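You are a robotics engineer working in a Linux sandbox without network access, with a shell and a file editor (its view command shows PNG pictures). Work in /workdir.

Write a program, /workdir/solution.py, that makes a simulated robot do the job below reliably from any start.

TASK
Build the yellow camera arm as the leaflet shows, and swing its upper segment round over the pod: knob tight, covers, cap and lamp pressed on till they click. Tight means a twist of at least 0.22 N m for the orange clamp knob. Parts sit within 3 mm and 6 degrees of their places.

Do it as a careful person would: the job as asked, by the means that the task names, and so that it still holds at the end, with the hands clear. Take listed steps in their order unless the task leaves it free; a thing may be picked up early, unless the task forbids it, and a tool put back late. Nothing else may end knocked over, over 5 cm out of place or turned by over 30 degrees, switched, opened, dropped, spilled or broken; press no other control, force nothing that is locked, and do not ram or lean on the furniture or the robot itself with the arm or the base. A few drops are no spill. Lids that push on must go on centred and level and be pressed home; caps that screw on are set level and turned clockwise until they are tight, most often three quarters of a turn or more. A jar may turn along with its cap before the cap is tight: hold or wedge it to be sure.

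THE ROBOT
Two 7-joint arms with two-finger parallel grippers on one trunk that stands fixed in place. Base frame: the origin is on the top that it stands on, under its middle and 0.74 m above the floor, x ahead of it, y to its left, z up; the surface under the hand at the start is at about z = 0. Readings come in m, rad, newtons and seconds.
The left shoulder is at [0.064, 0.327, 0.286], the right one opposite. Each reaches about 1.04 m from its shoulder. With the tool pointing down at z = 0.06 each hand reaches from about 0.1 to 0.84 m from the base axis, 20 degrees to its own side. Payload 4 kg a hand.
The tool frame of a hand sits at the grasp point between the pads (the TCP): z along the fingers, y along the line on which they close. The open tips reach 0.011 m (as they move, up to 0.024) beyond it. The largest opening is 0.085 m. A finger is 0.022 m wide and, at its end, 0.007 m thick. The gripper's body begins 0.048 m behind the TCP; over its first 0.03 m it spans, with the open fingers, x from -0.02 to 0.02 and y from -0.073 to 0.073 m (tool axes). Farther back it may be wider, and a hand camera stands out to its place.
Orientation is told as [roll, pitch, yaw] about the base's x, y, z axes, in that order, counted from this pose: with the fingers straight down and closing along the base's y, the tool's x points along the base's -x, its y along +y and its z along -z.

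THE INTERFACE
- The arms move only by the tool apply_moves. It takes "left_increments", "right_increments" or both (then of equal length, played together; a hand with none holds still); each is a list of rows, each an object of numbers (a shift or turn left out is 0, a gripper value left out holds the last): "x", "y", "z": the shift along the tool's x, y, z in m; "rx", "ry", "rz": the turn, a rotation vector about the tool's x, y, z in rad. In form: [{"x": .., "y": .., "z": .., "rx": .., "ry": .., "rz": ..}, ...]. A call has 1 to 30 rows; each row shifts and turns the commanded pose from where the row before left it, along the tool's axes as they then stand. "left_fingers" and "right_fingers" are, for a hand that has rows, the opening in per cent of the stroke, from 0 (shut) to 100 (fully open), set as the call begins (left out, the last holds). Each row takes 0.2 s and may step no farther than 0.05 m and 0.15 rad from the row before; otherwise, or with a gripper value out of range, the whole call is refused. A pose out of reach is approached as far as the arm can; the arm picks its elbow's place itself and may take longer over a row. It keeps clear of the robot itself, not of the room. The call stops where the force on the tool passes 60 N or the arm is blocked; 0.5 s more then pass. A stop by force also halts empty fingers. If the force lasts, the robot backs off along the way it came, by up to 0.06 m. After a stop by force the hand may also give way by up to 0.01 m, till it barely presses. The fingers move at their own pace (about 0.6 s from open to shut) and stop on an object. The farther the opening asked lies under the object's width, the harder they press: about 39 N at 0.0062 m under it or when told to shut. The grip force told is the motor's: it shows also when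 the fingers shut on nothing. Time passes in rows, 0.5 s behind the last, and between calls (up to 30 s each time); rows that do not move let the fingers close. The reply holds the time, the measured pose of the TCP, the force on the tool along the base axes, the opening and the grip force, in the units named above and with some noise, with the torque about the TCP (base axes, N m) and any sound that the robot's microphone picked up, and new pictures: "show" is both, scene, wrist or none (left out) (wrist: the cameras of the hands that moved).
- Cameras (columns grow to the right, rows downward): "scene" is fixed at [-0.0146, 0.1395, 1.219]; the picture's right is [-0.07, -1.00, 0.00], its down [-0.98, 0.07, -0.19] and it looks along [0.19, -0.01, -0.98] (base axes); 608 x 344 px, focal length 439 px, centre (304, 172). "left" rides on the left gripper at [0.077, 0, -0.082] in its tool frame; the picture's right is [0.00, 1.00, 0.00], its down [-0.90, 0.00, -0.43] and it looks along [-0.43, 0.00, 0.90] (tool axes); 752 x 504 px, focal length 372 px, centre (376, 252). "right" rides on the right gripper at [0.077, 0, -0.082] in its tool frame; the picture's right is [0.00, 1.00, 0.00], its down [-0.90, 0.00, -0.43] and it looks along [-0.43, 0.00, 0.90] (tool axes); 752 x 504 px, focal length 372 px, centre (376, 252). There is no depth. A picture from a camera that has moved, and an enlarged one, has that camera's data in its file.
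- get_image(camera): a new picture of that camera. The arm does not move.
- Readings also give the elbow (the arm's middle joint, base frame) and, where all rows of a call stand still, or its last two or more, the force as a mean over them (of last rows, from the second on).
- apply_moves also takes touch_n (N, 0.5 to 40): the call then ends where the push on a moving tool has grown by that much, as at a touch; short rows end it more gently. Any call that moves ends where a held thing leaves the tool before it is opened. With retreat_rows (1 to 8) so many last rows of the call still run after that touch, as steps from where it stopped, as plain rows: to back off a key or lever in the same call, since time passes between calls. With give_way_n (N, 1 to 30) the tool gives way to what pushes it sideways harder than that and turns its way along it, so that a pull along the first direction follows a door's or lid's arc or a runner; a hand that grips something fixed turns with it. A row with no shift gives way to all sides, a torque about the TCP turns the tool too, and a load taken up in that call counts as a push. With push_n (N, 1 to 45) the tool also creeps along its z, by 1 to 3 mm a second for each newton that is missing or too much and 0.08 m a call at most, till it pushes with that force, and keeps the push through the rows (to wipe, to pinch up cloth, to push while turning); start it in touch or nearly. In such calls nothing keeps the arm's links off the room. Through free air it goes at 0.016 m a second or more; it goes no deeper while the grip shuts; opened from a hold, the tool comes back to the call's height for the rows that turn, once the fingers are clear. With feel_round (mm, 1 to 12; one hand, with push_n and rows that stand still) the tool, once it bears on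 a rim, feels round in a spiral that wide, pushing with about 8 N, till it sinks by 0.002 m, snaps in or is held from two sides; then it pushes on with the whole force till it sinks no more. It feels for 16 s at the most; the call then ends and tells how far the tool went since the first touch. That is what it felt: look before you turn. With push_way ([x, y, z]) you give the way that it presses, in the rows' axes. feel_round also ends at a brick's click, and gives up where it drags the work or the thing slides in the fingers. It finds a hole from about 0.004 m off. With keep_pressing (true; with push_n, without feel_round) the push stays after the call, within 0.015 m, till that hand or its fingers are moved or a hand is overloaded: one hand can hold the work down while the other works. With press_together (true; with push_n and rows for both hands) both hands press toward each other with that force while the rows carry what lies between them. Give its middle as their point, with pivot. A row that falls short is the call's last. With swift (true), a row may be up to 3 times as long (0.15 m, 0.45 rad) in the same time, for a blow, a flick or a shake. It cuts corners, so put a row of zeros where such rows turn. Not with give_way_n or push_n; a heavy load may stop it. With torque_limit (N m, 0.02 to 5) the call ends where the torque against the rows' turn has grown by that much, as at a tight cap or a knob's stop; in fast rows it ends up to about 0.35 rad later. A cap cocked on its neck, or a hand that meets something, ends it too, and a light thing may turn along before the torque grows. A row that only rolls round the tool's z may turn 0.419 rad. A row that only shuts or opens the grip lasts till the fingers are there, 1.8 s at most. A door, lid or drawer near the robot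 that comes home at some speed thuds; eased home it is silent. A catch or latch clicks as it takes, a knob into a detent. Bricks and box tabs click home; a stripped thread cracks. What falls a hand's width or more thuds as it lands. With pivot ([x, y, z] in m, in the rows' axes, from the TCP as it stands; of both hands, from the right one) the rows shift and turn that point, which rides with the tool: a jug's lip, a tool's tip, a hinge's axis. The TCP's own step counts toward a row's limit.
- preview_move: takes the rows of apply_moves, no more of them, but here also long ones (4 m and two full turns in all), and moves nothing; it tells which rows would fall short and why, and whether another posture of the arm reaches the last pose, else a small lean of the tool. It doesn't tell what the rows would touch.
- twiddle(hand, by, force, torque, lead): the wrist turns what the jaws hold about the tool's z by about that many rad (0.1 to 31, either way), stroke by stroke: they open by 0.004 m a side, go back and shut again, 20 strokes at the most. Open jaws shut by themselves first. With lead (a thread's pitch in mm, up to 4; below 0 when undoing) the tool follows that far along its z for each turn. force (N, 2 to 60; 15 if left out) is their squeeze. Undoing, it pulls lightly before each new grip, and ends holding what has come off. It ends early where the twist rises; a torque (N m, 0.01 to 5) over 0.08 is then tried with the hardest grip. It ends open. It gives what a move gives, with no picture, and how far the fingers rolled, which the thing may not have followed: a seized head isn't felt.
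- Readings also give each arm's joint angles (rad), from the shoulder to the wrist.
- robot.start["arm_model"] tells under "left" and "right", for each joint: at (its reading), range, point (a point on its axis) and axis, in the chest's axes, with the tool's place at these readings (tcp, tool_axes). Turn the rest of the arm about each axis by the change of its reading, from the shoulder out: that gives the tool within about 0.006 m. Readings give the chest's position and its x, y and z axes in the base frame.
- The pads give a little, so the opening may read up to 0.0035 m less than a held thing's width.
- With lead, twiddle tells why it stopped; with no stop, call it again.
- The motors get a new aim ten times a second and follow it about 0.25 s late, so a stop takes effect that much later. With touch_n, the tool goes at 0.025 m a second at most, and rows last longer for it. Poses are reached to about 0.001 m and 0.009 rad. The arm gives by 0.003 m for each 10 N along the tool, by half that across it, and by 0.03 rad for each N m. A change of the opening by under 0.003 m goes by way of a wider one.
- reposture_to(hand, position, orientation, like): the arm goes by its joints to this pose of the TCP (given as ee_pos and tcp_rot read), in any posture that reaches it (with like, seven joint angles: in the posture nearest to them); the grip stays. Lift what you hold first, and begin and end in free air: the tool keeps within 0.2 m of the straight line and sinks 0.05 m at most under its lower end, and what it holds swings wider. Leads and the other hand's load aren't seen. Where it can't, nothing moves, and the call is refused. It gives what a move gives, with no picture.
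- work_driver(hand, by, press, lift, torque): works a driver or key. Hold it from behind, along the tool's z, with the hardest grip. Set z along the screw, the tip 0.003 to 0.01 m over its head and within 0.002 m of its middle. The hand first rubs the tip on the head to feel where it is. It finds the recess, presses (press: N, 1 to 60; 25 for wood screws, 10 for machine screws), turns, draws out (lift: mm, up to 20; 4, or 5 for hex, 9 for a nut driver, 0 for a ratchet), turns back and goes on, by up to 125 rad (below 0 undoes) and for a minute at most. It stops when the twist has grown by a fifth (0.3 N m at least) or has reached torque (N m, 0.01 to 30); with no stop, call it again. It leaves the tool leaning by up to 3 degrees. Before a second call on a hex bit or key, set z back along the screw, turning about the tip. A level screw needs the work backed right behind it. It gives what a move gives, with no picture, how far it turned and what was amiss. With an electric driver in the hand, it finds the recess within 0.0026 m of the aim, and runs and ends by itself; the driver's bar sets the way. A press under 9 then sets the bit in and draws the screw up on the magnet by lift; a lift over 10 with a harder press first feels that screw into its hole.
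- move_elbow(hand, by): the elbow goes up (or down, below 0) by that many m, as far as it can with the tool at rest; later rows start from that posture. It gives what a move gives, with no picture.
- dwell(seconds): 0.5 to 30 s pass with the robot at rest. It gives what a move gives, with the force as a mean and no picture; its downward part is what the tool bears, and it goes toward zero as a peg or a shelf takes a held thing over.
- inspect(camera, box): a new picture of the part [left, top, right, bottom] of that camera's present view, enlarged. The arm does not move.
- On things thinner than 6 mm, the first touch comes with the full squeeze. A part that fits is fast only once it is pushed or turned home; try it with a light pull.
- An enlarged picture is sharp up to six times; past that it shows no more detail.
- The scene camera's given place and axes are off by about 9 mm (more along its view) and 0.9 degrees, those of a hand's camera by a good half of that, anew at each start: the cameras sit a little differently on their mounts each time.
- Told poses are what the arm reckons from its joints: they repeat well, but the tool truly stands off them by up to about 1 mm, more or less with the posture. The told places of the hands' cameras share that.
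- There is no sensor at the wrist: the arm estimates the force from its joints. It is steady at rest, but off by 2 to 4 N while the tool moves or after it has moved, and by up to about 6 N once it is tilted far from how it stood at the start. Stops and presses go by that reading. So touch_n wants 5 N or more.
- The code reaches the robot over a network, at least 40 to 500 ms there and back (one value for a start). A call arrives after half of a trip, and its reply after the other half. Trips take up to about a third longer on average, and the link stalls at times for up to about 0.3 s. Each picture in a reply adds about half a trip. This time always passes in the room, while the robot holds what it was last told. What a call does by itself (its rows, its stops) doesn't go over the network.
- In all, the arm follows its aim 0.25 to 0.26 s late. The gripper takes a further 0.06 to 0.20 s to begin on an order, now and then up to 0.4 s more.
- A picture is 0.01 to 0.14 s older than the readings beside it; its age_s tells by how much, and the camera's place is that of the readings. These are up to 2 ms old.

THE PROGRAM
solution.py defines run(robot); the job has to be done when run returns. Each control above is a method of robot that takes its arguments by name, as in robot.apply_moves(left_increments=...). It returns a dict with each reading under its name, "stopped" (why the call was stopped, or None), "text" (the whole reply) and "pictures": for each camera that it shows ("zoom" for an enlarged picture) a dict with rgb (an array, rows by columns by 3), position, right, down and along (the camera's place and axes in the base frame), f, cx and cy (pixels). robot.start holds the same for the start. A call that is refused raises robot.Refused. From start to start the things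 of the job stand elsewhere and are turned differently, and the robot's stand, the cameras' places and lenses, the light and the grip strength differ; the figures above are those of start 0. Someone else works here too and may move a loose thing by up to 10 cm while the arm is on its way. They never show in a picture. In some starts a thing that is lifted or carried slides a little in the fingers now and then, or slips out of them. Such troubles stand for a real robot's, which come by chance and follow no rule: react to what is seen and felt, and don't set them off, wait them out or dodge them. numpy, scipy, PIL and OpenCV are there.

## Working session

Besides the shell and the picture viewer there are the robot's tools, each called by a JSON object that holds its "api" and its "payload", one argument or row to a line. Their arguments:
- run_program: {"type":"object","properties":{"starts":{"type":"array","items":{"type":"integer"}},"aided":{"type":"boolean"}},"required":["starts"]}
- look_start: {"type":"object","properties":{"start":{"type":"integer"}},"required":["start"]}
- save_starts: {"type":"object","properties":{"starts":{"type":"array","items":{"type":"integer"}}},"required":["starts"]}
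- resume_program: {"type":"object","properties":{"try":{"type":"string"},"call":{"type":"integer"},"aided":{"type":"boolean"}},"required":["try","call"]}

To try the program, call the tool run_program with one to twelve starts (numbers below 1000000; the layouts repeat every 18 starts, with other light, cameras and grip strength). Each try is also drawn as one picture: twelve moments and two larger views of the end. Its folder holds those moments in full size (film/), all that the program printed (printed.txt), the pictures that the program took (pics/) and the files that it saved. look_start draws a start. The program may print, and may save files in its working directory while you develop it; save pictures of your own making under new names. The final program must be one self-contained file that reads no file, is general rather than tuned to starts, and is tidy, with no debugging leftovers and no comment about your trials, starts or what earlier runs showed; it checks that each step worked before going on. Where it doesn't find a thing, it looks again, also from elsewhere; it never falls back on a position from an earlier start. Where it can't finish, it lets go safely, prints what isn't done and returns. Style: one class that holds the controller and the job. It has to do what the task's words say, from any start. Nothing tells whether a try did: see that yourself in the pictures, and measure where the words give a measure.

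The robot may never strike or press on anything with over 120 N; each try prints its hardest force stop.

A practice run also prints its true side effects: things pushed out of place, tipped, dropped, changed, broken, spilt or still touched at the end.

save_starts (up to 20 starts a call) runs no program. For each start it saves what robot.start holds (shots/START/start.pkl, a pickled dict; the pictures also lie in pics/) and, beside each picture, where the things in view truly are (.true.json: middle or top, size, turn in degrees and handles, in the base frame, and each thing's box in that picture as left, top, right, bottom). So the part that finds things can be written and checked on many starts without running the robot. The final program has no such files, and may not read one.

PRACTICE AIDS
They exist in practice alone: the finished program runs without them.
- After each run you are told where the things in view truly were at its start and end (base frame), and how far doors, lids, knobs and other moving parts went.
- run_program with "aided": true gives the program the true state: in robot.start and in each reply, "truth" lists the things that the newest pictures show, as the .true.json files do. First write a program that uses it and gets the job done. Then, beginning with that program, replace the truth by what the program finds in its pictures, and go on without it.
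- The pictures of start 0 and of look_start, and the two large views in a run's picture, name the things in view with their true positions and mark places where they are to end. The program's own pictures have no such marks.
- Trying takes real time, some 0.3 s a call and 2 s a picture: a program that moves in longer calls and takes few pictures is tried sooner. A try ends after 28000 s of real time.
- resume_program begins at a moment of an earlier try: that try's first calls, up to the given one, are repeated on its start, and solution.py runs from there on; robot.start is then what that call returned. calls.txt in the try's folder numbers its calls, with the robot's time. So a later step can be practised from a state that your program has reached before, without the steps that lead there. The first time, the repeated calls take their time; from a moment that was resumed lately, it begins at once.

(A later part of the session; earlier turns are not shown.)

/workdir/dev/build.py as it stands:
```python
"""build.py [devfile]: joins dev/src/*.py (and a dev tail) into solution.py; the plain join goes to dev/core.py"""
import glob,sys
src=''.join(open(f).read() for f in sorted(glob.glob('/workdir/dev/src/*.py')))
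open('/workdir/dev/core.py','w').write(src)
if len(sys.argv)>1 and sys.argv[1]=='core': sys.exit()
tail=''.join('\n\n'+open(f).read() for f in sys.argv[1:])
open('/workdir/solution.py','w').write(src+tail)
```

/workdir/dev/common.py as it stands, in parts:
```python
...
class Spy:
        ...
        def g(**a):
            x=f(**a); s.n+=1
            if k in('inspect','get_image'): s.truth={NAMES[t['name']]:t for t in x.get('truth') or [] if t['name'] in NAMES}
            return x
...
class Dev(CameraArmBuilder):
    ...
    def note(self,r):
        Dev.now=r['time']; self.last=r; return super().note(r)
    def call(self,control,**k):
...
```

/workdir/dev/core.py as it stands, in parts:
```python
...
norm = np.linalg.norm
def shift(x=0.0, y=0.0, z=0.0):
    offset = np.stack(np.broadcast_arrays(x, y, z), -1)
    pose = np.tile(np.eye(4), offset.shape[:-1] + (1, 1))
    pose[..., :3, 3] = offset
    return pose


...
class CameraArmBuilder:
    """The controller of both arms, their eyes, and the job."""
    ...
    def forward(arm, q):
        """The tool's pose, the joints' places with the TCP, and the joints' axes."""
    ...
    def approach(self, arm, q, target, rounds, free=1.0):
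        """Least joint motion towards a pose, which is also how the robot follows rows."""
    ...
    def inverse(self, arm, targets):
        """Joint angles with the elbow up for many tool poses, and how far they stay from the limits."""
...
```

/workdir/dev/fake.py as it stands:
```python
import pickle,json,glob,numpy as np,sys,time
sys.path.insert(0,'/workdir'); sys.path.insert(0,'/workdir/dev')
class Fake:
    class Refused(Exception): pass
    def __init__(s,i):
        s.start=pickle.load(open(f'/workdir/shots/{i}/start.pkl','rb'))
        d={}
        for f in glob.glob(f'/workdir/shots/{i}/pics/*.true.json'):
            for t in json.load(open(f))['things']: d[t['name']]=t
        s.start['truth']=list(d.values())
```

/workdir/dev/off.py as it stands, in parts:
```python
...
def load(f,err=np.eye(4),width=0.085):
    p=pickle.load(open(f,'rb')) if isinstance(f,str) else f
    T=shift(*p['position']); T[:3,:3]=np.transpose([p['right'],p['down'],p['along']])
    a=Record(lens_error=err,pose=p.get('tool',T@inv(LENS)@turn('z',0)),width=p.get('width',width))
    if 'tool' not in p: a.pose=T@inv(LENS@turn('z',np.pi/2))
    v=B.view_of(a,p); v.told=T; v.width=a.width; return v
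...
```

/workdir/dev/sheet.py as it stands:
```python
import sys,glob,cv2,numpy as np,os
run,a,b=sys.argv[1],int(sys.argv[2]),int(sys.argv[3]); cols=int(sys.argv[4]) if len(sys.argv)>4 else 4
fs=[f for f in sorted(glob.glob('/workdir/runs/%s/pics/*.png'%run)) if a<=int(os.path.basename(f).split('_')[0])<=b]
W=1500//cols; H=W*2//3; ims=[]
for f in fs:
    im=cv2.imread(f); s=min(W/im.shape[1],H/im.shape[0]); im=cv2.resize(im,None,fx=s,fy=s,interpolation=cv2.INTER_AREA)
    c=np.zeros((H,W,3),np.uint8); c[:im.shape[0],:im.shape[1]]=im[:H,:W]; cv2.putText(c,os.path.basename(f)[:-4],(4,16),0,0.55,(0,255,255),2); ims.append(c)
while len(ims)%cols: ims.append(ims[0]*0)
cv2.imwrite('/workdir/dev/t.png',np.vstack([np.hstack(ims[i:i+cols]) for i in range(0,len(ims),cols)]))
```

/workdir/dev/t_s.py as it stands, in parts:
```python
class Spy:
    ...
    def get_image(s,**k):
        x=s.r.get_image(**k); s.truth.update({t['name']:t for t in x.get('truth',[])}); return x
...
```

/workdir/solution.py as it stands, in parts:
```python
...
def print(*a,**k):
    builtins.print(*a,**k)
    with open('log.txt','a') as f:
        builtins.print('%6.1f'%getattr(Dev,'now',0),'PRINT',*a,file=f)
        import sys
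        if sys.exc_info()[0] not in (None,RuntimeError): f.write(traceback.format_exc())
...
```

View /workdir/dev/t.png

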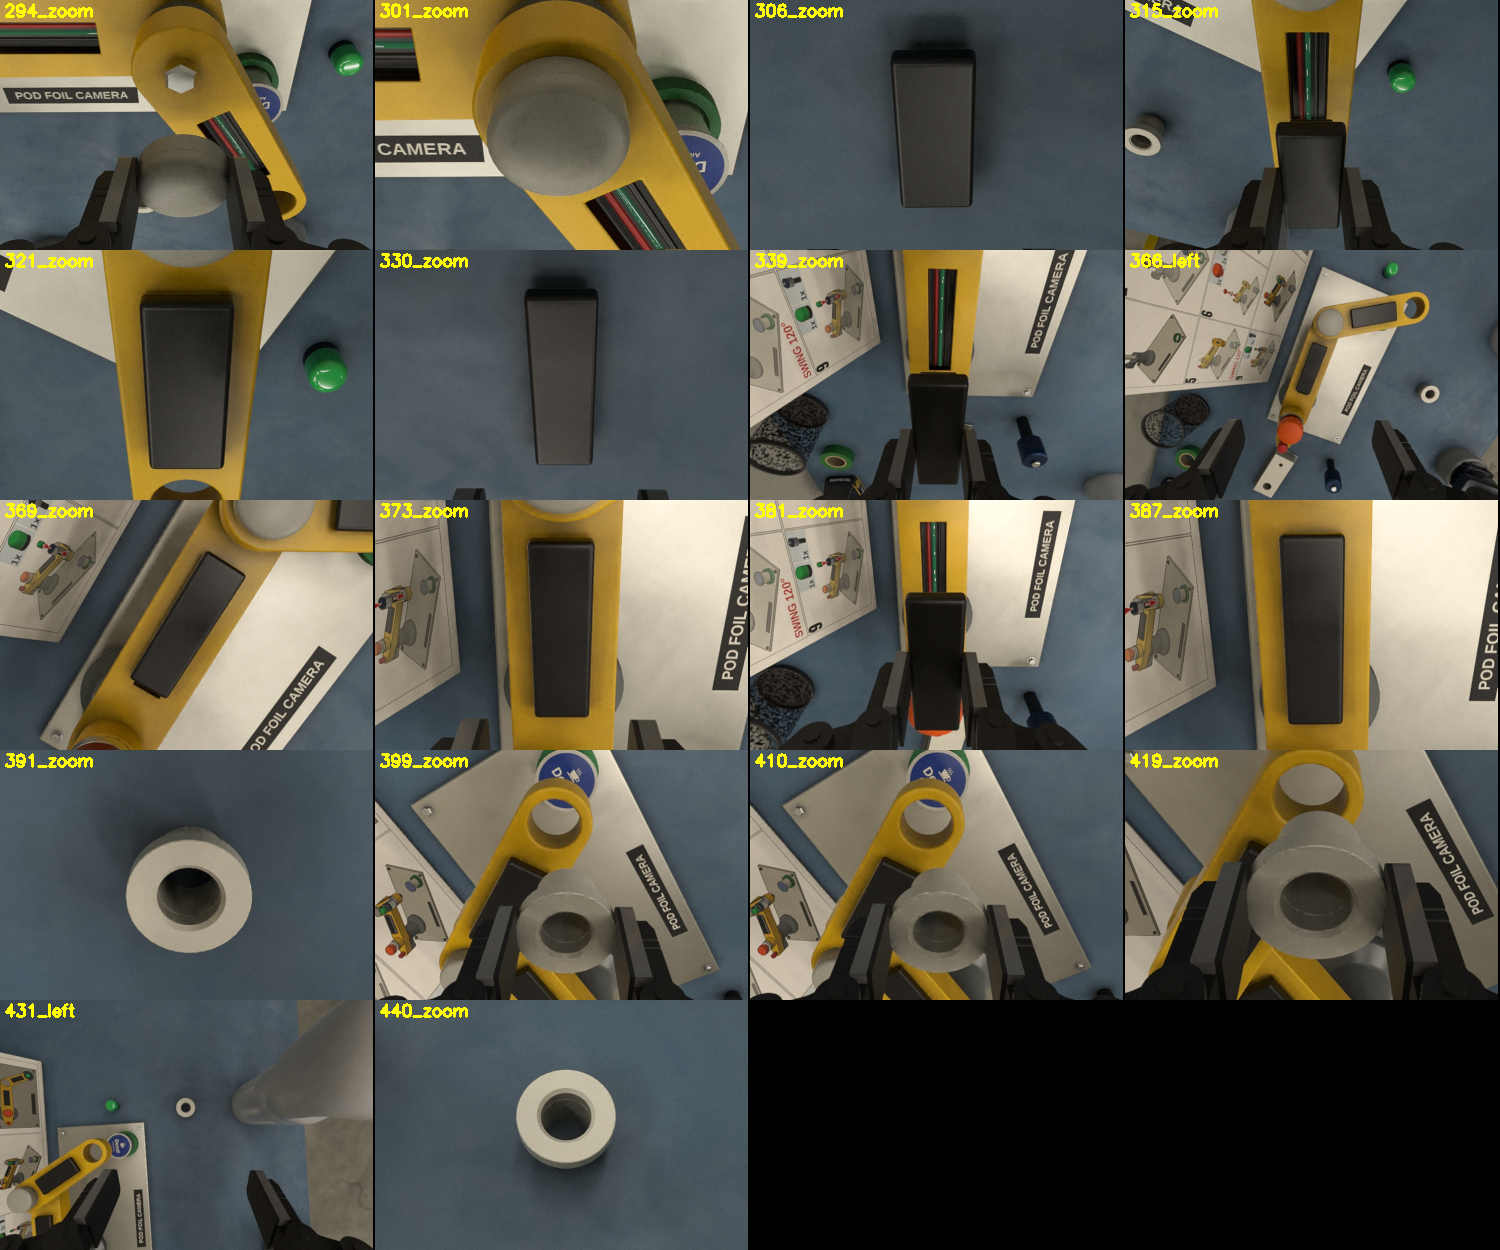

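```bash
cd /workdir/dev; cat src/40_edges*; cat vv.py | head -40
```

```text
    # ---- Pictures

    @staticmethod
    def view_of(arm, picture):
        image = cv2.GaussianBlur(np.sqrt(picture['rgb'].astype('f4') / 255), (0, 0), 0.7)
        return Record(pose=arm.pose @ arm.lens, f=picture['f'], centre=np.array([picture['cx'], picture['cy']]) - 0.5,
                      rgb=picture['rgb'], image=image, fresh=np.ones(image.shape[:2], 'f4'), tool=arm.pose,
                      gripper=GRIPPER_BOXES + (0, arm.width / 2, fingertip(arm.width)))

    def look(self, arm, points=None):
        """A picture from the resting hand: whole, or enlarged to the part that holds these points."""
        self.call('dwell', seconds=0.5)
        if points is None:
            return self.view_of(arm, self.robot.get_image(camera=arm.side)['pictures'][arm.side])
        whole = Record(pose=arm.pose @ arm.lens, f=arm.first_view.f, centre=arm.first_view.centre)
        size = np.array(arm.first_view.rgb.shape[1::-1])
        pixels = np.clip(self.pixels(whole, points), 0, size)
        half = size * min(0.5, np.max((np.ptp(pixels, axis=0) / 2 + 25) / size))
        middle = np.clip((pixels.min(0) + pixels.max(0)) / 2, half, size - half)
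        box = np.round([*(middle - half), *(middle + half)]).astype(int).tolist()
        return self.view_of(arm, self.robot.inspect(camera=arm.side, box=box)['pictures']['zoom'])

    @staticmethod
    def painted(view, name):
        """Which pixels have the colour of a thing."""
        tints = cv2.cvtColor(view.image * WHITE_BALANCE, cv2.COLOR_RGB2HSV)
        tints[..., 0] -= 360 * (tints[..., 0] > 300)
        return cv2.inRange(tints, *COLOURS[name].ranges).astype('f4') / 255

    @staticmethod
    def pixels(view, points):
        local = (points - view.pose[:3, 3]) @ view.pose[:3, :3]
        return view.centre + view.f * local[..., :2] / np.maximum(local[..., 2:], 0.01)

    @staticmethod
    def on_level(view, pixels, height):
        """Where the rays through these pixels meet a level plane."""
        rays = (pixels - view.centre) / view.f @ view.pose[:3, :2].T + view.pose[:3, 2]
        return view.pose[:3, 3] + rays * (height - view.pose[2, 3]) / np.minimum(rays[..., 2:], -0.01)

    def in_sight(self, view, points, border=3):
        """Whether points are in the picture and not behind the gripper."""
        pixels = self.pixels(view, points)
        framed = np.all((pixels > border) & (pixels < np.array(view.rgb.shape[1::-1]) - border), -1)
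        eye = carry(inv(view.tool), view.pose[:3, 3])[0] * (1, 0, 1)
        rays = carry(inv(view.tool), points) - eye
        rays[..., 1] = abs(rays[..., 1]) + 1e-9
        for corners in view.gripper:
            one, other = (corners[0] - eye) / rays, (corners[1] - eye) / rays
            enters, leaves = np.minimum(one, other).max(-1), np.maximum(one, other).min(-1)
            framed &= (enters > leaves) | (enters > 0.99) | (leaves < 0)
        return framed

    # ---- Fitting shapes to the edges in pictures

    @staticmethod
    def inside(shape, points):
        filled = np.zeros(points.shape[:-1], bool)
        for s in shape:
            near = np.nonzero((points[..., 2] > s.low) & (points[..., 2] < s.high))
            local = points[near] - s.at
            nearest = np.clip(local[:, :2] + abs(local[:, 1:2]) * (s.taper, 0), -s.core, s.core)
            radial = np.maximum(norm(local[:, :2] - nearest, axis=1) - s.taper * nearest[:, 0], 0)
            hit = s.section[((local[:, 2] - s.low) / GRAIN + 0.5).astype(int),
                            np.minimum(radial / GRAIN + (0 if s.hollow else 1.5), s.section.shape[1] - 1).astype(int)]
            filled[near] = filled[near] & ~hit if s.hollow else filled[near] | hit
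        return filled

    @staticmethod
    def contours(s, eye, spacing):
        """Points and directions along the sharp edges and the outline of one solid, seen from `eye`."""
        def shares(length):
            count = int(round(length / spacing))
            return (np.arange(count) + 0.5) / max(count, 1)

        sides = np.diff(s.profile, axis=0, append=s.profile[:1])
        normals = sides[:, ::-1] * (1, -1) / norm(sides, axis=1, keepdims=True)
        corners = np.array([(1, 1), (-1, 1), (-1, -1), (1, -1)]) * s.core
        bounds = np.arange(5) * np.pi / 2 + np.array([0, 1, 0, -1, 0]) * np.arcsin(s.taper)
        eye = eye - s.at
        found = []
        for (radius, height), side, normal, before in zip(s.profile, sides, normals, np.roll(normals, 1, 0)):
            if radius == 0:
                continue
            angles, centres = [], []
            for corner, following, first, last in zip(corners, np.roll(corners, -1, 0), bounds, bounds[1:]):
                arc, straight = shares(radius * np.pi / 2), shares(norm(following - corner))
                angles += [first + arc * (last - first), last + 0 * straight]
                centres += [corner + 0 * arc[:, None], corner + straight[:, None] * (following - corner)]
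                away, here = eye[:2] - corner, radius + s.taper * corner[0]
                if abs(normal[0]) < 0.2:
                    continue
                cosine = (here - normal[1] * (eye[2] - height) / normal[0]) / (norm(away) + 1e-9)
                for angle in heading(away) + np.array([1, -1]) * np.arccos(cosine) if abs(cosine) < 1 else ():
                    if first <= angle % (2 * np.pi) < last:
                        out, along = np.array([np.cos(angle), np.sin(angle)]), shares(norm(side))[:, None]
                        way = np.array([*side[0] * out, side[1]])
                        found.append(np.hstack([(*(corner + here * out), height) + along * way,
                                                0 * along + way / norm(way)]))
            angles, centres = np.concatenate(angles), np.concatenate(centres)
            out = np.stack([np.cos(angles), np.sin(angles)], 1)
            rim = centres + (radius + s.taper * centres[:, :1]) * out
            sight = np.stack([np.sum((eye[:2] - rim) * out, 1), eye[2] - height + 0 * angles], 1)
            edge = ((sight @ normal) * (sight @ before) < 0) | (normal @ before < 0.8)
            found.append(np.column_stack([rim, height + 0 * angles, -out[:, 1], out[:, 0], 0 * angles])[edge])
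        return np.vstack(found) + (*s.at, 0, 0, 0)

    def edges_from(self, eye, bodies, spacing, hiders=(), wanted=None):
        """Points and directions, in the base frame, along those edges of the bodies that show from `eye`."""
        edges = []
        for shape, pose in bodies:
            local = np.vstack([self.contours(s, carry(inv(pose), eye)[0], spacing) for s in shape])
            edges.append(np.hstack([carry(pose, local[:, :3]), local[:, 3:] @ pose[:3, :3].T]))
        edges = np.vstack(edges)
        edges = edges[wanted(edges[:, :3])] if wanted else edges
        edges = edges[::len(edges) // 1200 + 1]
        toward = (eye - edges[:, :3]) / norm(eye - edges[:, :3], axis=1, keepdims=True)
        rays = edges[:, None, :3] + RAY_STEPS[:, None] * toward[:, None]
        hidden = abs(np.sum(toward * edges[:, 3:], 1)) > 0.97
        for shape, pose in [*bodies, *hiders]:
            hidden |= self.inside(shape, carry(inv(pose), rays)).any(1)
        return edges[~hidden]

    def visible_edges(self, view, bodies, hiders, near):
        """The edges that a view shows within a distance of a point, which `near` pairs."""
        eye = view.pose[:3, 3]
        spacing = np.clip(5 * norm(eye - near[0]) / view.f, 0.001, 0.004)
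        return self.edges_from(eye, bodies, spacing, hiders,
                               lambda points: (norm(points - near[0], axis=1) < near[1]) & self.in_sight(view, points))

    @staticmethod
    def edge_field(image, blur):
        """A complex number for each pixel: up to 1 on a clear edge, with twice the angle of its normal."""
        across, down = (cv2.Sobel(image, cv2.CV_32F, *order, scale=1 / 8) for order in ((1, 0), (0, 1)))
        parts = np.sum(across ** 2 - down ** 2, 2), 2 * np.sum(across * down, 2)
        energy = np.sum(across ** 2 + down ** 2, 2) + 0.03 ** 2
        even, odd = (cv2.GaussianBlur(part / energy, (0, 0), blur) for part in parts)
        return even + np.complex64(1j) * odd

    def picture_edges(self, view, edges, frame):
        """Pixels and normals of edges, and how the pixels move with the six motions of a frame."""
        points = edges[:, :3]
        pixels = self.pixels(view, points)
        along = self.pixels(view, points + 1e-4 * edges[:, 3:]) - pixels
        normals = along[:, ::-1] * (1, -1) / norm(along, axis=1, keepdims=True)
        moved = self.pixels(view, carry(frame @ motion(1e-5 * np.eye(6)) @ inv(frame), points))
        return pixels, normals, np.moveaxis(moved - pixels, 0, -1) / 1e-5

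    @staticmethod
    def nearest_edges(view, pixels, normals, reach):
        """For each pixel the way along its normal to the likeliest edge, and that edge's strength up to 1."""
        offsets = np.arange(-int(4 * reach) - 3, int(4 * reach) + 4) / 2
        spots = pixels[:, None] + offsets[:, None] * normals[:, None]
        colours = sum(cv2.remap(view.image, (spots + side * normals[:, None, ::-1] * (1, -1)).astype('f4'), None,
                                cv2.INTER_LINEAR, borderMode=cv2.BORDER_REPLICATE) for side in (-1.3, 0, 1.3)) / 3
        slope = norm(colours[:, 2:] - colours[:, :-2], axis=2)
        left, peak, right, offsets = slope[:, :-2], slope[:, 1:-1], slope[:, 2:], offsets[2:-2]
        strength = peak ** 2 / (peak ** 2 + 0.025 ** 2) * ((peak >= left) & (peak > right))
        strength *= cv2.remap(view.fresh, spots[:, 2:-2].astype('f4'), None, cv2.INTER_NEAREST, borderValue=1)
        best = np.arange(len(pixels)), (strength * np.exp(-0.5 * (offsets / reach) ** 2)).argmax(1)
        between = (right - left)[best] / np.maximum((2 * peak - left - right)[best], 1e-9) / 4
        return offsets[best[1]] + np.clip(between, -0.25, 0.25), strength[best]

    def search_edges(self, view, edges, frame, spread):
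        """The motion of a frame, within twice its spread, that lays the most edge points on edges."""
        pixels, normals, moves = self.picture_edges(view, edges[::len(edges) // 250 + 1], frame)
        rates = np.sqrt(np.mean(np.sum(moves ** 2, 1), 0))
        ranges, best, expected = 2 * spread * rates, np.zeros(6), np.exp(-2j * heading(normals)).astype('c8')
        while True:
            stride = 1.5
            while np.prod(2 * (ranges // stride) + 1) > 4000:
                stride *= 1.1
            grid = [np.linspace(-r, r, 2 * int(r // stride) + 1) * (r >= stride) for r in ranges]
            steps = best + np.stack(np.meshgrid(*grid), -1).reshape(-1, 6) / rates
            spots = [pixels[:, i].astype('f4') + steps.astype('f4') @ moves[:, i].T.astype('f4') for i in (0, 1)]
            size = view.rgb.shape[1::-1]
            low = [int(np.clip(s.min() - 3, 0, n - 8)) for s, n in zip(spots, size)]
            high = [int(np.clip(s.max() + 4, a + 8, n)) for s, n, a in zip(spots, size, low)]
            field = self.edge_field(view.image[low[1]:high[1], low[0]:high[0]], stride / 2.5)
            u, v = (np.clip(s - a + 0.5, 0, b - a - 1).astype(int) for s, a, b in zip(spots, low, high))
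            scores = np.maximum((field[v, u] * expected).real, 0).mean(1)
            best = steps[np.argmax(scores * (1 - 0.012 * np.sum((steps / np.maximum(spread, 1e-9)) ** 2, 1)))]
            if stride < 2 or np.all(ranges <= 2.2 * stride):
                return best
            ranges = np.minimum(ranges, 2.2 * stride)

    def fit(self, sights, frame, spread, hiders=(), within=1.0, search=True):
        """Moves bodies together till their edges lie on those in the pictures.

        `sights` pairs views with their bodies, and `spread` is the doubt about each of the six motions of
        `frame`. Only edges `within` that distance of the frame count. The result has the move in the base
        frame, the share of edge points that found an edge, their number, and the doubt that is left.
        """
        spread, step = np.array(spread, float), np.zeros(6)
        result = Record(move=np.eye(4), step=step, support=0.0, count=0, doubt=spread)
        for stage in ['search'] * search + ['settle']:
            start = frame @ motion(step) @ inv(frame)
            near = (start @ frame)[:3, 3], within
            seen = [(view, self.visible_edges(view, [(shape, start @ pose) for shape, pose in bodies], hiders, near))
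                    for view, bodies in sights]
            seen = [(view, edges) for view, edges in seen if len(edges) > 8]
            if not seen:
                return result
            if stage == 'search':
                step = self.search_edges(*seen[0], frame, spread)
        for reach in np.geomspace(2, 0.7, 7):
            move = frame @ motion(step) @ inv(frame) @ inv(start)
            rows, gaps, strengths = [], [], []
            for view, edges in seen:
                moved = np.hstack([carry(move, edges[:, :3]), edges[:, 3:] @ move[:3, :3].T])
                pixels, normals, moves = self.picture_edges(view, moved, frame)
                gap, strength = self.nearest_edges(view, pixels, normals, reach)
                rows.append(np.einsum('ni,nij->nj', normals, moves) * spread)
                gaps.append(gap)
                strengths.append(strength)
            rows, gaps, strengths = np.vstack(rows), np.concatenate(gaps), np.concatenate(strengths)
            weights = 0.3 * strengths * np.exp(-0.5 * (gaps / reach) ** 2)
            doubt = inv(rows.T * weights @ rows + np.eye(6))
            step = step + spread * (doubt @ (rows.T @ (weights * gaps) - step / np.maximum(spread, 1e-9)))
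        return Record(move=frame @ motion(step) @ inv(frame), step=step, count=len(gaps),
                      support=np.mean(strengths * (abs(gaps) < 1.2)), doubt=spread * np.sqrt(np.diag(doubt)))

    def calibrate(self, arm, view):
        """Finds where a hand's camera truly sits from the look of its open fingers, and corrects the view."""
        own = Record(**{**vars(view), 'pose': LENS, 'tool': np.eye(4), 'gripper': ()})
        fingers = turn('z', [0, np.pi]) @ shift(0, arm.width / 2, fingertip(arm.width)) @ turn('x', -np.pi / 2)
        frame, move = shift(z=0.005) @ turn('y', -41 * DEG), np.eye(4)
        for spread in ((7, 7, 8, 0, 0, 0), (0.7, 0.7, 2, 0, 6, 8), (0.5, 0.5, 1, 6, 6, 6)):
            found = self.fit([(own, [(FINGER, move @ pose) for pose in fingers])], move @ frame, np.array(spread) * MM)
            move = found.move @ move
        if found.support > arm.lens_support:
            arm.lens, arm.lens_support = inv(move) @ LENS, found.support
        view.pose = view.tool @ arm.lens
"""vv.py run n[:name] ... : views with the model drawn on (poses as they stood before the fit)"""
from off import *
def getv(run,n):
    d=pickle.load(open((glob.glob('/workdir/runs/%s/v%03d.pkl'%(run,n))+glob.glob('/workdir/runs/%s*/v%03d.pkl'%(run,n)))[0],'rb')); v=Record(**d)
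    if v.rgb.ndim<3: v.rgb=cv2.imdecode(v.rgb,1)
    v.image=cv2.GaussianBlur(np.sqrt(v.rgb.astype('f4')/255),(0,0),0.7); v.fresh=np.ones(v.rgb.shape[:2],'f4'); return v
if __name__=='__main__':
  ims=[];names=[]; n_=len(sys.argv)-2; W=752 if n_<=4 else 600 if n_<=9 else 450; H=W*504//752
  for a in sys.argv[2:]:
    run=sys.argv[1]
    if '/' in a: run,a=a.split('/')
    n,*nm=a.split(':'); v=getv(run,int(n)); P=dict(v.poses)
    if v.held: P[v.held]=v.tool@v.hold
    nm=[x for x in nm if x in P]
    ims.append(draw(v,[(SHAPES[x],P[x]) for x in nm],crop=False,size=(W,H)) if nm else cv2.resize((255*(v.rgb/255.)**0.75).astype('u1'),(W,H),interpolation=cv2.INTER_AREA)); names.append(a)
  if os.path.exists('/workdir/dev/t.png'): os.remove('/workdir/dev/t.png')
  sheet(ims,min(n_,2 if n_<=4 else 3 if n_<=9 else 4),(W,H),names)
```

```bash
cd /workdir/dev; cat > t_p.py <<'E'
def run(robot):
    s=robot.start
    print(s['text'][:1500])
    r=robot.get_image(camera='scene')
    import cv2
    cv2.imwrite('scene_now.png',r['pictures']['scene']['rgb'][...,::-1])
E
cp t_p.py ../solution.py
```

```text
(no output)
```

{"api": "resume_program", "payload": {
  "try": "028_start204",
  "call": 385,
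  "aided": true
}}

```text
start 204: the program ran to its end; ended at 854 s after 1 calls; force stops 0; side effects: none; picture: runs/030_start204/film.png
truly, at the start (base frame, m): bronze thrust ring middle [0.116, 0.154, 0.004], turned 79.0 degrees; yellow jointed arm middle [0.23, -0.319, 0.025], turned 67.0 degrees; red locating pin middle [0.495, 0.213, 0.009], turned 83.0 degrees; test pod middle [0.407, -0.468, 0.022], turned 78.0 degrees; thick washer middle [0.561, 0.062, 0.004], turned -99.0 degrees; nylon sleeve middle [0.179, -0.148, 0.015], turned -162.0 degrees; round camera middle [0.306, 0.115, 0.044], turned 160.0 degrees; long cable cover middle [0.403, 0.351, 0.007], turned 3.0 degrees; short cable cover middle [0.269, -0.564, 0.007], turned -162.0 degrees; grey elbow cap middle [0.189, -0.519, 0.008], turned -91.0 degrees; green signal lamp middle [0.371, -0.345, 0.013], turned -59.0 degrees; leaflet middle [0.624, -0.245, 0.133], turned -90.0 degrees; camera arm upper segment middle [0.255, -0.261, 0.049], turned to 0.0 degrees (shut 0.0, open 120.0)
truly, at the end (base frame, m): yellow jointed arm middle [0.452, -0.093, 0.113], turned -89.0 degrees; red locating pin middle [0.449, 0.025, 0.106], turned 171.0 degrees; test pod middle [0.348, -0.259, 0.03], turned 93.0 degrees; thick washer middle [0.451, -0.03, 0.142], turned -104.0 degrees; nylon sleeve middle [0.21, -0.329, 0.015], turned -89.0 degrees; round camera middle [0.306, 0.115, 0.044], turned 160.0 degrees; long cable cover middle [0.452, -0.116, 0.117], turned -89.0 degrees; short cable cover middle [0.402, -0.23, 0.149], turned -150.0 degrees; green signal lamp middle [0.371, -0.345, 0.013], turned -59.0 degrees; camera arm upper segment middle [0.416, -0.222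, 0.136], turned to 119.2 degrees (shut 0.0, open 120.0); leaflet middle [0.624, -0.245, 0.133], turned -90.0 degrees
truly, parts that move: camera arm upper segment turns from 0 (shut) to 120 (open) degrees: 0 at the start, 0 to 120.5 on the way, 119.2 at the end
time: 854.0
left_ee_pos: [-0.0667, 0.7054, 0.2676]
left_tcp_rot: [0.002, -0.002, -1.723]
left_ft_force: [-0.1, -0.3, -0.3]
left_ft_torque: [0.03, -0.01, -0.07]
left_width: 0.0851
left_gripper_force: 0.0
left_joint angles: [-1.861, 0.251, 0.051, 1.698, -0.014, 1.196, 0.496]
left_elbow: [0.0251, 0.4289, 0.6932]
right_ee_pos: [0.2316, -0.4168, 0.1868]
right_tcp_rot: [0.002, 0.703, -1.33]
right_ft_force: [1.2, -3.0, -1.4]
right_ft_torque: [0.62, 0.05, -0.03]
right_width: 0.0361
right_gripper_force: 0.1
right_joint angles: [-0.937, 0.407, -0.03, 2.084, -0.269, 1.318, 2.873]
right_elbow: [0.154, -0.4671, 0.672]
chest position: [-0.0001, -0.0, 0.2858]
chest axes: [[1.0, 0.0, 0.0], [0.0, 1.0, 0.0], [0.0, 0.0, 1.0]]
```

{"api": "resume_program", "payload": {
  "try": "028_start204",
  "call": 397,
  "aided": true
}}

```text
start 204: the program ran to its end; ended at 886 s after 1 calls; force stops 1, the hardest at 70 N; side effects: none; picture: runs/031_start204/film.png
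truly, at the start (base frame, m): bronze thrust ring middle [0.116, 0.154, 0.004], turned 79.0 degrees; yellow jointed arm middle [0.23, -0.319, 0.025], turned 67.0 degrees; red locating pin middle [0.495, 0.213, 0.009], turned 83.0 degrees; test pod middle [0.407, -0.468, 0.022], turned 78.0 degrees; thick washer middle [0.561, 0.062, 0.004], turned -99.0 degrees; nylon sleeve middle [0.179, -0.148, 0.015], turned -162.0 degrees; round camera middle [0.306, 0.115, 0.044], turned 160.0 degrees; long cable cover middle [0.403, 0.351, 0.007], turned 3.0 degrees; short cable cover middle [0.269, -0.564, 0.007], turned -162.0 degrees; grey elbow cap middle [0.189, -0.519, 0.008], turned -91.0 degrees; green signal lamp middle [0.371, -0.345, 0.013], turned -59.0 degrees; leaflet middle [0.624, -0.245, 0.133], turned -90.0 degrees; camera arm upper segment middle [0.255, -0.261, 0.049], turned to 0.0 degrees (shut 0.0, open 120.0)
truly, at the end (base frame, m): yellow jointed arm middle [0.452, -0.093, 0.113], turned -89.0 degrees; red locating pin middle [0.449, 0.025, 0.106], turned 171.0 degrees; test pod middle [0.348, -0.259, 0.03], turned 93.0 degrees; thick washer middle [0.451, -0.03, 0.142], turned -104.0 degrees; nylon sleeve middle [0.21, -0.329, 0.015], turned -89.0 degrees; round camera middle [0.306, 0.115, 0.044], turned 160.0 degrees; orange clamp knob middle [0.45, -0.03, 0.159], turned -117.0 degrees; long cable cover middle [0.452, -0.116, 0.117], turned -89.0 degrees; short cable cover middle [0.402, -0.23, 0.149], turned -150.0 degrees; grey elbow cap middle [0.454, -0.2, 0.155], turned -16.0 degrees; green signal lamp middle [0.371, -0.345, 0.013], turned -59.0 degrees
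truly, parts that move: camera arm upper segment turns from 0 (shut) to 120 (open) degrees: 0 at the start, 0 to 119.2 on the way, 119.2 at the end
time: 885.4
left_ee_pos: [0.7357, 0.5199, 0.875]
left_tcp_rot: [-1.895, -0.045, 1.89]
left_ft_force: [-8.0, -3.9, -0.9]
left_ft_torque: [-0.06, -0.71, 0.4]
left_width: 0.0593
left_gripper_force: 2.6
left_joint angles: [0.059, 0.26, 0.476, 1.061, 0.778, -0.079, 0.698]
left_elbow: [0.1711, 0.3289, 0.6922]
right_ee_pos: [-0.0674, -0.7055, 0.268]
right_tcp_rot: [0.0, -0.002, -3.042]
right_ft_force: [-0.6, 1.3, 0.8]
right_ft_torque: [-0.26, -0.31, 0.13]
right_width: 0.0851
right_gripper_force: 0.1
right_joint angles: [-1.855, 0.25, 0.056, 1.7, -0.012, 1.192, 2.014]
right_elbow: [0.026, -0.4281, 0.694]
chest position: [-0.0001, -0.0001, 0.2858]
chest axes: [[1.0, -0.0004, 0.0003], [0.0004, 1.0, 0.0001], [-0.0003, -0.0001, 1.0]]
stops so far: 1, the hardest at 70 N
stopped (left hand): the force on the tool passed its limit at 70 N (the readings are from after the stop); the commanded pose is now the measured one
```

```bash
cd /workdir/dev; cat off.py | head -30; python3 sheet.py 028_start207 160 215 3; ls ../runs/028_start207/pics/*.png | sed 's/.*\///' | tr '\n' ' ' | cut -c1-900
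```

```text
"""offline helpers"""
import os; os.environ['OMP_NUM_THREADS']=os.environ['OPENBLAS_NUM_THREADS']='1'
import sys,pickle,glob,time,os; sys.path.insert(0,'/workdir/dev')
from fake import Fake
from core import *
import core
np.set_printoptions(precision=2,suppress=True,linewidth=170)
B=CameraArmBuilder(Fake(0))
def load(f,err=np.eye(4),width=0.085):
    p=pickle.load(open(f,'rb')) if isinstance(f,str) else f
    T=shift(*p['position']); T[:3,:3]=np.transpose([p['right'],p['down'],p['along']])
    a=Record(lens_error=err,pose=p.get('tool',T@inv(LENS)@turn('z',0)),width=p.get('width',width))
    if 'tool' not in p: a.pose=T@inv(LENS@turn('z',np.pi/2))
    v=B.view_of(a,p); v.told=T; v.width=a.width; return v
def draw(view,bodies,hiders=(),scale=1,gamma=0.75,crop=True,size=None):
    e=B.visible_edges(view,bodies,hiders,(bodies[0][1][:3,3],9))
    px=B.pixels(view,e[:,:3]); im=(255*(view.rgb/255.)**gamma).astype('u1')
    lo=np.array([0,0]);hi=np.array(im.shape[1::-1])
    if crop and len(px): lo=np.maximum(px.min(0)-12,0).astype(int); hi=np.minimum(px.max(0)+12,hi).astype(int)
    im=im[lo[1]:hi[1],lo[0]:hi[0]]
    if size: scale=min(size[0]/im.shape[1],size[1]/im.shape[0])
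    im=cv2.resize(im,None,fx=scale,fy=scale,interpolation=cv2.INTER_CUBIC)
    for u,v in (px-lo+0.5)*scale-0.5: cv2.circle(im,(int(u*16),int(v*16)),12,(255,0,255),-1,cv2.LINE_AA,4)
    return im
def sheet(ims,cols,size,names=None,out='/workdir/dev/t.png'):
    W=np.zeros((size[1]*((len(ims)+cols-1)//cols),size[0]*cols,3),'u1')
    for i,m in enumerate(ims):
        m=m[:size[1],:size[0]].copy()
        if names: cv2.putText(m,names[i],(2,12),0,0.45,(255,255,0))
        W[i//cols*size[1]:,i%cols*size[0]:][:m.shape[0],:m.shape[1]]=m
000_left.png 000_right.png 000_scene.png 007_left.png 011_left.png 015_left.png 022_right.png 026_right.png 031_zoom.png 042_zoom.png 049_zoom.png 059_zoom.png 069_zoom.png 076_zoom.png 087_zoom.png 096_zoom.png 100_zoom.png 107_zoom.png 119_zoom.png 124_zoom.png 134_left.png 137_zoom.png 142_zoom.png 152_zoom.png 159_zoom.png 164_zoom.png 174_zoom.png 185_zoom.png 196_right.png 200_right.png 204_right.png 207_right.png 210_right.png 214_right.png 218_right.png 231_left.png 236_left.png 240_left.png 244_right.png 247_right.png 252_right.png 255_right.png 258_right.png 262_right.png 265_right.png 268_right.png 271_right.png 275_right.png 278_right.png 281_right.png 284_right.png 288_right.png 292_right.png 295_right.png 298_right.png 302_right.png 305_right.png 308_right.png 311_right.png 315_right.png 318_right.png 321_right.png 324_right.png 327_right.png 332_right.png 335_right.png 338
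```

```bash
cd /workdir; cat > solution.py <<'E'
def run(robot):
    s=robot.start
    print(s['time'],s['left_ee_pos'],s['left_tcp_rot'],s['left_joint angles'],s['stopped'],[l for l in s['text'].split('\n') if not l.startswith(('time','left','right','chest'))])
E
```

```text
(no output)
```

{"api": "resume_program", "payload": {
  "try": "028_start204",
  "call": 396
}}

```text
start 204: the program ran to its end; ended at 884 s after 0 calls; force stops 0; side effects: none; picture: runs/032_start204/film.png
truly, at the start (base frame, m): bronze thrust ring middle [0.116, 0.154, 0.004], turned 79.0 degrees; yellow jointed arm middle [0.23, -0.319, 0.025], turned 67.0 degrees; red locating pin middle [0.495, 0.213, 0.009], turned 83.0 degrees; test pod middle [0.407, -0.468, 0.022], turned 78.0 degrees; thick washer middle [0.561, 0.062, 0.004], turned -99.0 degrees; nylon sleeve middle [0.179, -0.148, 0.015], turned -162.0 degrees; round camera middle [0.306, 0.115, 0.044], turned 160.0 degrees; long cable cover middle [0.403, 0.351, 0.007], turned 3.0 degrees; short cable cover middle [0.269, -0.564, 0.007], turned -162.0 degrees; grey elbow cap middle [0.189, -0.519, 0.008], turned -91.0 degrees; green signal lamp middle [0.371, -0.345, 0.013], turned -59.0 degrees; leaflet middle [0.624, -0.245, 0.133], turned -90.0 degrees; camera arm upper segment middle [0.255, -0.261, 0.049], turned to 0.0 degrees (shut 0.0, open 120.0)
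truly, at the end (base frame, m): yellow jointed arm middle [0.452, -0.093, 0.113], turned -89.0 degrees; red locating pin middle [0.449, 0.025, 0.106], turned 171.0 degrees; test pod middle [0.348, -0.259, 0.03], turned 93.0 degrees; thick washer middle [0.451, -0.03, 0.142], turned -104.0 degrees; nylon sleeve middle [0.21, -0.329, 0.015], turned -89.0 degrees; round camera middle [0.306, 0.115, 0.044], turned 160.0 degrees; orange clamp knob middle [0.45, -0.03, 0.159], turned -117.0 degrees; long cable cover middle [0.452, -0.116, 0.117], turned -89.0 degrees; short cable cover middle [0.402, -0.23, 0.149], turned -150.0 degrees; grey elbow cap middle [0.454, -0.2, 0.155], turned -16.0 degrees; green signal lamp middle [0.371, -0.345, 0.013], turned -59.0 degrees
truly, parts that move: camera arm upper segment turns from 0 (shut) to 120 (open) degrees: 0 at the start, 0 to 119.2 on the way, 119.2 at the end
883.9 [0.724, 0.5356, 0.8791] [-1.935, -0.265, 1.89] [-0.176, 0.243, 0.272, 1.08, 1.023, -0.216, 0.703] None []
```

{"api": "resume_program", "payload": {
  "try": "028_start204",
  "call": 395
}}

```text
start 204: the program ran to its end; ended at 881 s after 0 calls; force stops 0; side effects: none; picture: runs/033_start204/film.png
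truly, at the start (base frame, m): bronze thrust ring middle [0.116, 0.154, 0.004], turned 79.0 degrees; yellow jointed arm middle [0.23, -0.319, 0.025], turned 67.0 degrees; red locating pin middle [0.495, 0.213, 0.009], turned 83.0 degrees; test pod middle [0.407, -0.468, 0.022], turned 78.0 degrees; thick washer middle [0.561, 0.062, 0.004], turned -99.0 degrees; nylon sleeve middle [0.179, -0.148, 0.015], turned -162.0 degrees; round camera middle [0.306, 0.115, 0.044], turned 160.0 degrees; long cable cover middle [0.403, 0.351, 0.007], turned 3.0 degrees; short cable cover middle [0.269, -0.564, 0.007], turned -162.0 degrees; grey elbow cap middle [0.189, -0.519, 0.008], turned -91.0 degrees; green signal lamp middle [0.371, -0.345, 0.013], turned -59.0 degrees; leaflet middle [0.624, -0.245, 0.133], turned -90.0 degrees; camera arm upper segment middle [0.255, -0.261, 0.049], turned to 0.0 degrees (shut 0.0, open 120.0)
truly, at the end (base frame, m): yellow jointed arm middle [0.452, -0.093, 0.113], turned -89.0 degrees; red locating pin middle [0.449, 0.025, 0.106], turned 171.0 degrees; test pod middle [0.348, -0.259, 0.03], turned 93.0 degrees; thick washer middle [0.451, -0.03, 0.142], turned -104.0 degrees; nylon sleeve middle [0.21, -0.329, 0.015], turned -89.0 degrees; round camera middle [0.306, 0.115, 0.044], turned 160.0 degrees; orange clamp knob middle [0.45, -0.03, 0.159], turned -117.0 degrees; long cable cover middle [0.452, -0.116, 0.117], turned -89.0 degrees; short cable cover middle [0.402, -0.23, 0.149], turned -150.0 degrees; grey elbow cap middle [0.454, -0.2, 0.155], turned -16.0 degrees; green signal lamp middle [0.371, -0.345, 0.013], turned -59.0 degrees
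truly, parts that move: camera arm upper segment turns from 0 (shut) to 120 (open) degrees: 0 at the start, 0 to 119.2 on the way, 119.2 at the end
880.9 [0.3664, 0.636, 0.9373] [-2.255, -1.04, 2.438] [-0.909, -0.15, 0.429, 1.258, 1.517, -1.025, 0.808] None []
```

{"api": "resume_program", "payload": {
  "try": "028_start204",
  "call": 394
}}

```text
start 204: the program ran to its end; ended at 878 s after 0 calls; force stops 0; side effects: none; picture: runs/034_start204/film.png
truly, at the start (base frame, m): bronze thrust ring middle [0.116, 0.154, 0.004], turned 79.0 degrees; yellow jointed arm middle [0.23, -0.319, 0.025], turned 67.0 degrees; red locating pin middle [0.495, 0.213, 0.009], turned 83.0 degrees; test pod middle [0.407, -0.468, 0.022], turned 78.0 degrees; thick washer middle [0.561, 0.062, 0.004], turned -99.0 degrees; nylon sleeve middle [0.179, -0.148, 0.015], turned -162.0 degrees; round camera middle [0.306, 0.115, 0.044], turned 160.0 degrees; long cable cover middle [0.403, 0.351, 0.007], turned 3.0 degrees; short cable cover middle [0.269, -0.564, 0.007], turned -162.0 degrees; grey elbow cap middle [0.189, -0.519, 0.008], turned -91.0 degrees; green signal lamp middle [0.371, -0.345, 0.013], turned -59.0 degrees; leaflet middle [0.624, -0.245, 0.133], turned -90.0 degrees; camera arm upper segment middle [0.255, -0.261, 0.049], turned to 0.0 degrees (shut 0.0, open 120.0)
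truly, at the end (base frame, m): yellow jointed arm middle [0.452, -0.093, 0.113], turned -89.0 degrees; red locating pin middle [0.449, 0.025, 0.106], turned 171.0 degrees; test pod middle [0.348, -0.259, 0.03], turned 93.0 degrees; thick washer middle [0.451, -0.03, 0.142], turned -104.0 degrees; nylon sleeve middle [0.21, -0.329, 0.015], turned -89.0 degrees; round camera middle [0.306, 0.115, 0.044], turned 160.0 degrees; orange clamp knob middle [0.45, -0.03, 0.159], turned -117.0 degrees; long cable cover middle [0.452, -0.116, 0.117], turned -89.0 degrees; short cable cover middle [0.402, -0.23, 0.149], turned -150.0 degrees; grey elbow cap middle [0.454, -0.2, 0.155], turned -16.0 degrees; green signal lamp middle [0.371, -0.345, 0.013], turned -59.0 degrees
truly, parts that move: camera arm upper segment turns from 0 (shut) to 120 (open) degrees: 0 at the start, 0 to 119.2 on the way, 119.2 at the end
877.6 [0.1376, 0.4777, 0.7498] [-0.429, -1.323, 1.066] [-1.665, -0.555, 0.569, 1.445, 2.021, -1.827, 0.92] None []
```

View /workdir/dev/t.png

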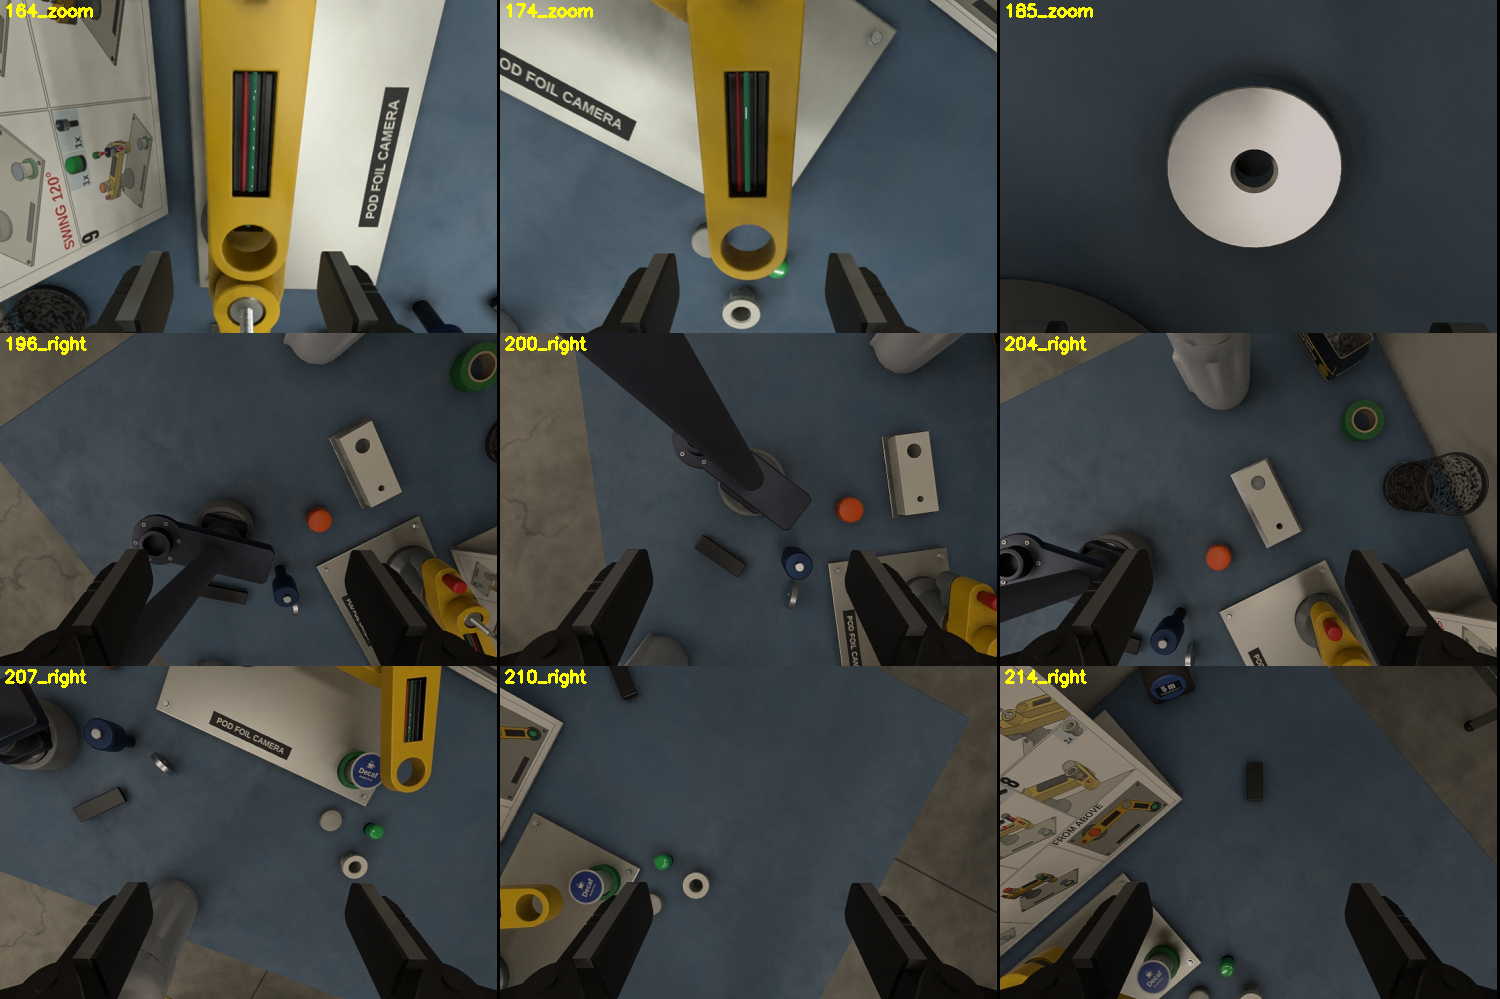

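```bash
cd /workdir/dev; cat > t_p.py <<'E'
def run(robot):
    np.set_printoptions(precision=2,suppress=True,linewidth=170)
    b=CameraArmBuilder.__new__(CameraArmBuilder); d=pickle.load(open('/workdir/runs/029_start204/state0.pkl' if 0 else sorted(__import__('glob').glob('/workdir/runs/029_start204/state*.pkl'))[0],'rb')); b.__dict__.update(d); b.robot=robot; b.note(robot.start)
    a=b.arms[0]; a.held=None; q0=a.q.copy(); print(q0)
    T=shift(0.1376, 0.4777, 0.7498); T[:3,:3]=Rotation.from_euler('xyz',[-0.429, -1.323, 1.066]).as_matrix()*(-1,1,-1)
    q,sl=b.inverse(a,T[None]); g=q[0]; print('ik',g,sl)
    def to(g):
        P=b.forward(a,np.linspace(a.q,g,9))[0]; p=P[:,:3,3]; u=(p[-1]-p[0])/norm(p[-1]-p[0])
        dev=norm(np.cross(p-p[0],u),axis=1).max(); sink=min(p[0,2],p[-1,2])-p[:,2].min()
        ang=Rotation.from_matrix(P[-1,:3,:3]*(-1,1,-1)).as_euler('xyz')
        try:
            r=b.call('reposture_to',hand='left',position=p[-1].tolist(),orientation=ang.tolist(),like=g.tolist())
            print('len %.2f dev %.2f sink %.2f'%(norm(np.diff(p,axis=0),axis=1).sum(),dev,sink),'like',g,'got',a.q,r['time'],r['stopped'])
        except robot.Refused as e: print('REFUSED',g,e)
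    to((q0+g)/2); to(g); to((q0+g)/2); to(q0); to(g)
E
python3 build.py common.py t_p.py
```

```text
(no output)
```

{"api": "resume_program", "payload": {
  "try": "028_start204",
  "call": 393
}}

```text
start 204: the program ran to its end; ended at 908 s after 5 calls; force stops 0; side effects: none; picture: runs/035_start204/film.png
truly, at the start (base frame, m): bronze thrust ring middle [0.116, 0.154, 0.004], turned 79.0 degrees; yellow jointed arm middle [0.23, -0.319, 0.025], turned 67.0 degrees; red locating pin middle [0.495, 0.213, 0.009], turned 83.0 degrees; test pod middle [0.407, -0.468, 0.022], turned 78.0 degrees; thick washer middle [0.561, 0.062, 0.004], turned -99.0 degrees; nylon sleeve middle [0.179, -0.148, 0.015], turned -162.0 degrees; round camera middle [0.306, 0.115, 0.044], turned 160.0 degrees; long cable cover middle [0.403, 0.351, 0.007], turned 3.0 degrees; short cable cover middle [0.269, -0.564, 0.007], turned -162.0 degrees; grey elbow cap middle [0.189, -0.519, 0.008], turned -91.0 degrees; green signal lamp middle [0.371, -0.345, 0.013], turned -59.0 degrees; leaflet middle [0.624, -0.245, 0.133], turned -90.0 degrees; camera arm upper segment middle [0.255, -0.261, 0.049], turned to 0.0 degrees (shut 0.0, open 120.0)
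truly, at the end (base frame, m): yellow jointed arm middle [0.452, -0.093, 0.113], turned -89.0 degrees; red locating pin middle [0.449, 0.025, 0.106], turned 171.0 degrees; test pod middle [0.348, -0.259, 0.03], turned 93.0 degrees; thick washer middle [0.451, -0.03, 0.142], turned -104.0 degrees; nylon sleeve middle [0.21, -0.329, 0.015], turned -89.0 degrees; round camera middle [0.306, 0.115, 0.044], turned 160.0 degrees; orange clamp knob middle [0.45, -0.03, 0.159], turned -117.0 degrees; long cable cover middle [0.452, -0.116, 0.117], turned -89.0 degrees; short cable cover middle [0.402, -0.23, 0.149], turned -150.0 degrees; grey elbow cap middle [0.454, -0.2, 0.155], turned -16.0 degrees; green signal lamp middle [0.371, -0.345, 0.013], turned -59.0 degrees
truly, parts that move: camera arm upper segment turns from 0 (shut) to 120 (open) degrees: 0 at the start, 0 to 119.2 on the way, 119.2 at the end
[-0.95 -0.32  0.05  1.56  0.25  1.27  1.62]
ik [ 2.96 -0.28  0.    1.43  1.21 -2.67  0.96] [-0.63]
len 1.24 dev 0.38 sink 0.00 like [ 1.01 -0.3   0.03  1.49  0.73 -0.7   1.29] got [ 0.96 -0.3   0.    1.49  0.73 -0.72  1.27] 874.4 None
len 1.07 dev 0.36 sink 0.00 like [ 2.96 -0.28  0.    1.43  1.21 -2.67  0.96] got [ 1.34  0.47 -2.48  1.42  1.92 -2.01  1.  ] 887.1 None
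len 1.45 dev 0.53 sink 0.00 like [ 1.01 -0.3   0.03  1.49  0.73 -0.7   1.29] got [ 0.94 -0.3  -0.    1.49  0.74 -0.72  1.25] 898.7 None
len 1.24 dev 0.37 sink 0.00 like [-0.95 -0.32  0.05  1.56  0.25  1.27  1.62] got [-0.91 -0.32  0.07  1.56  0.27  1.28  1.6 ] 907.9 None
REFUSED [ 2.96 -0.28  0.    1.43  1.21 -2.67  0.96] it found no way there; nothing moved
```

```bash
cd /workdir/dev; python3 - <<'E'
s=open('t_p.py').read()
s=s.replace("q,sl=b.inverse(a,T[None]); g=q[0]; print('ik',g,sl)","""g=np.array([-1.665,-0.555,0.569,1.445,2.021-np.pi,1.827,0.92-np.pi])
    for q3 in np.linspace(0.569,0.05,12):
        g[2]=q3; g=b.approach(a,g,T,4,free=(np.arange(7)!=2)[:,None])
    print('ik',g,norm(b.forward(a,g)[0]-T),a.limits.T)""")
s=s.replace("to((q0+g)/2); to(g); to((q0+g)/2); to(q0); to(g)","to((q0+g)/2); to(g); to((q0+g)/2); to(q0); to(g)")
open('t_p.py','w').write(s)
E
python3 build.py common.py t_p.py
```

```text
(no output)
```

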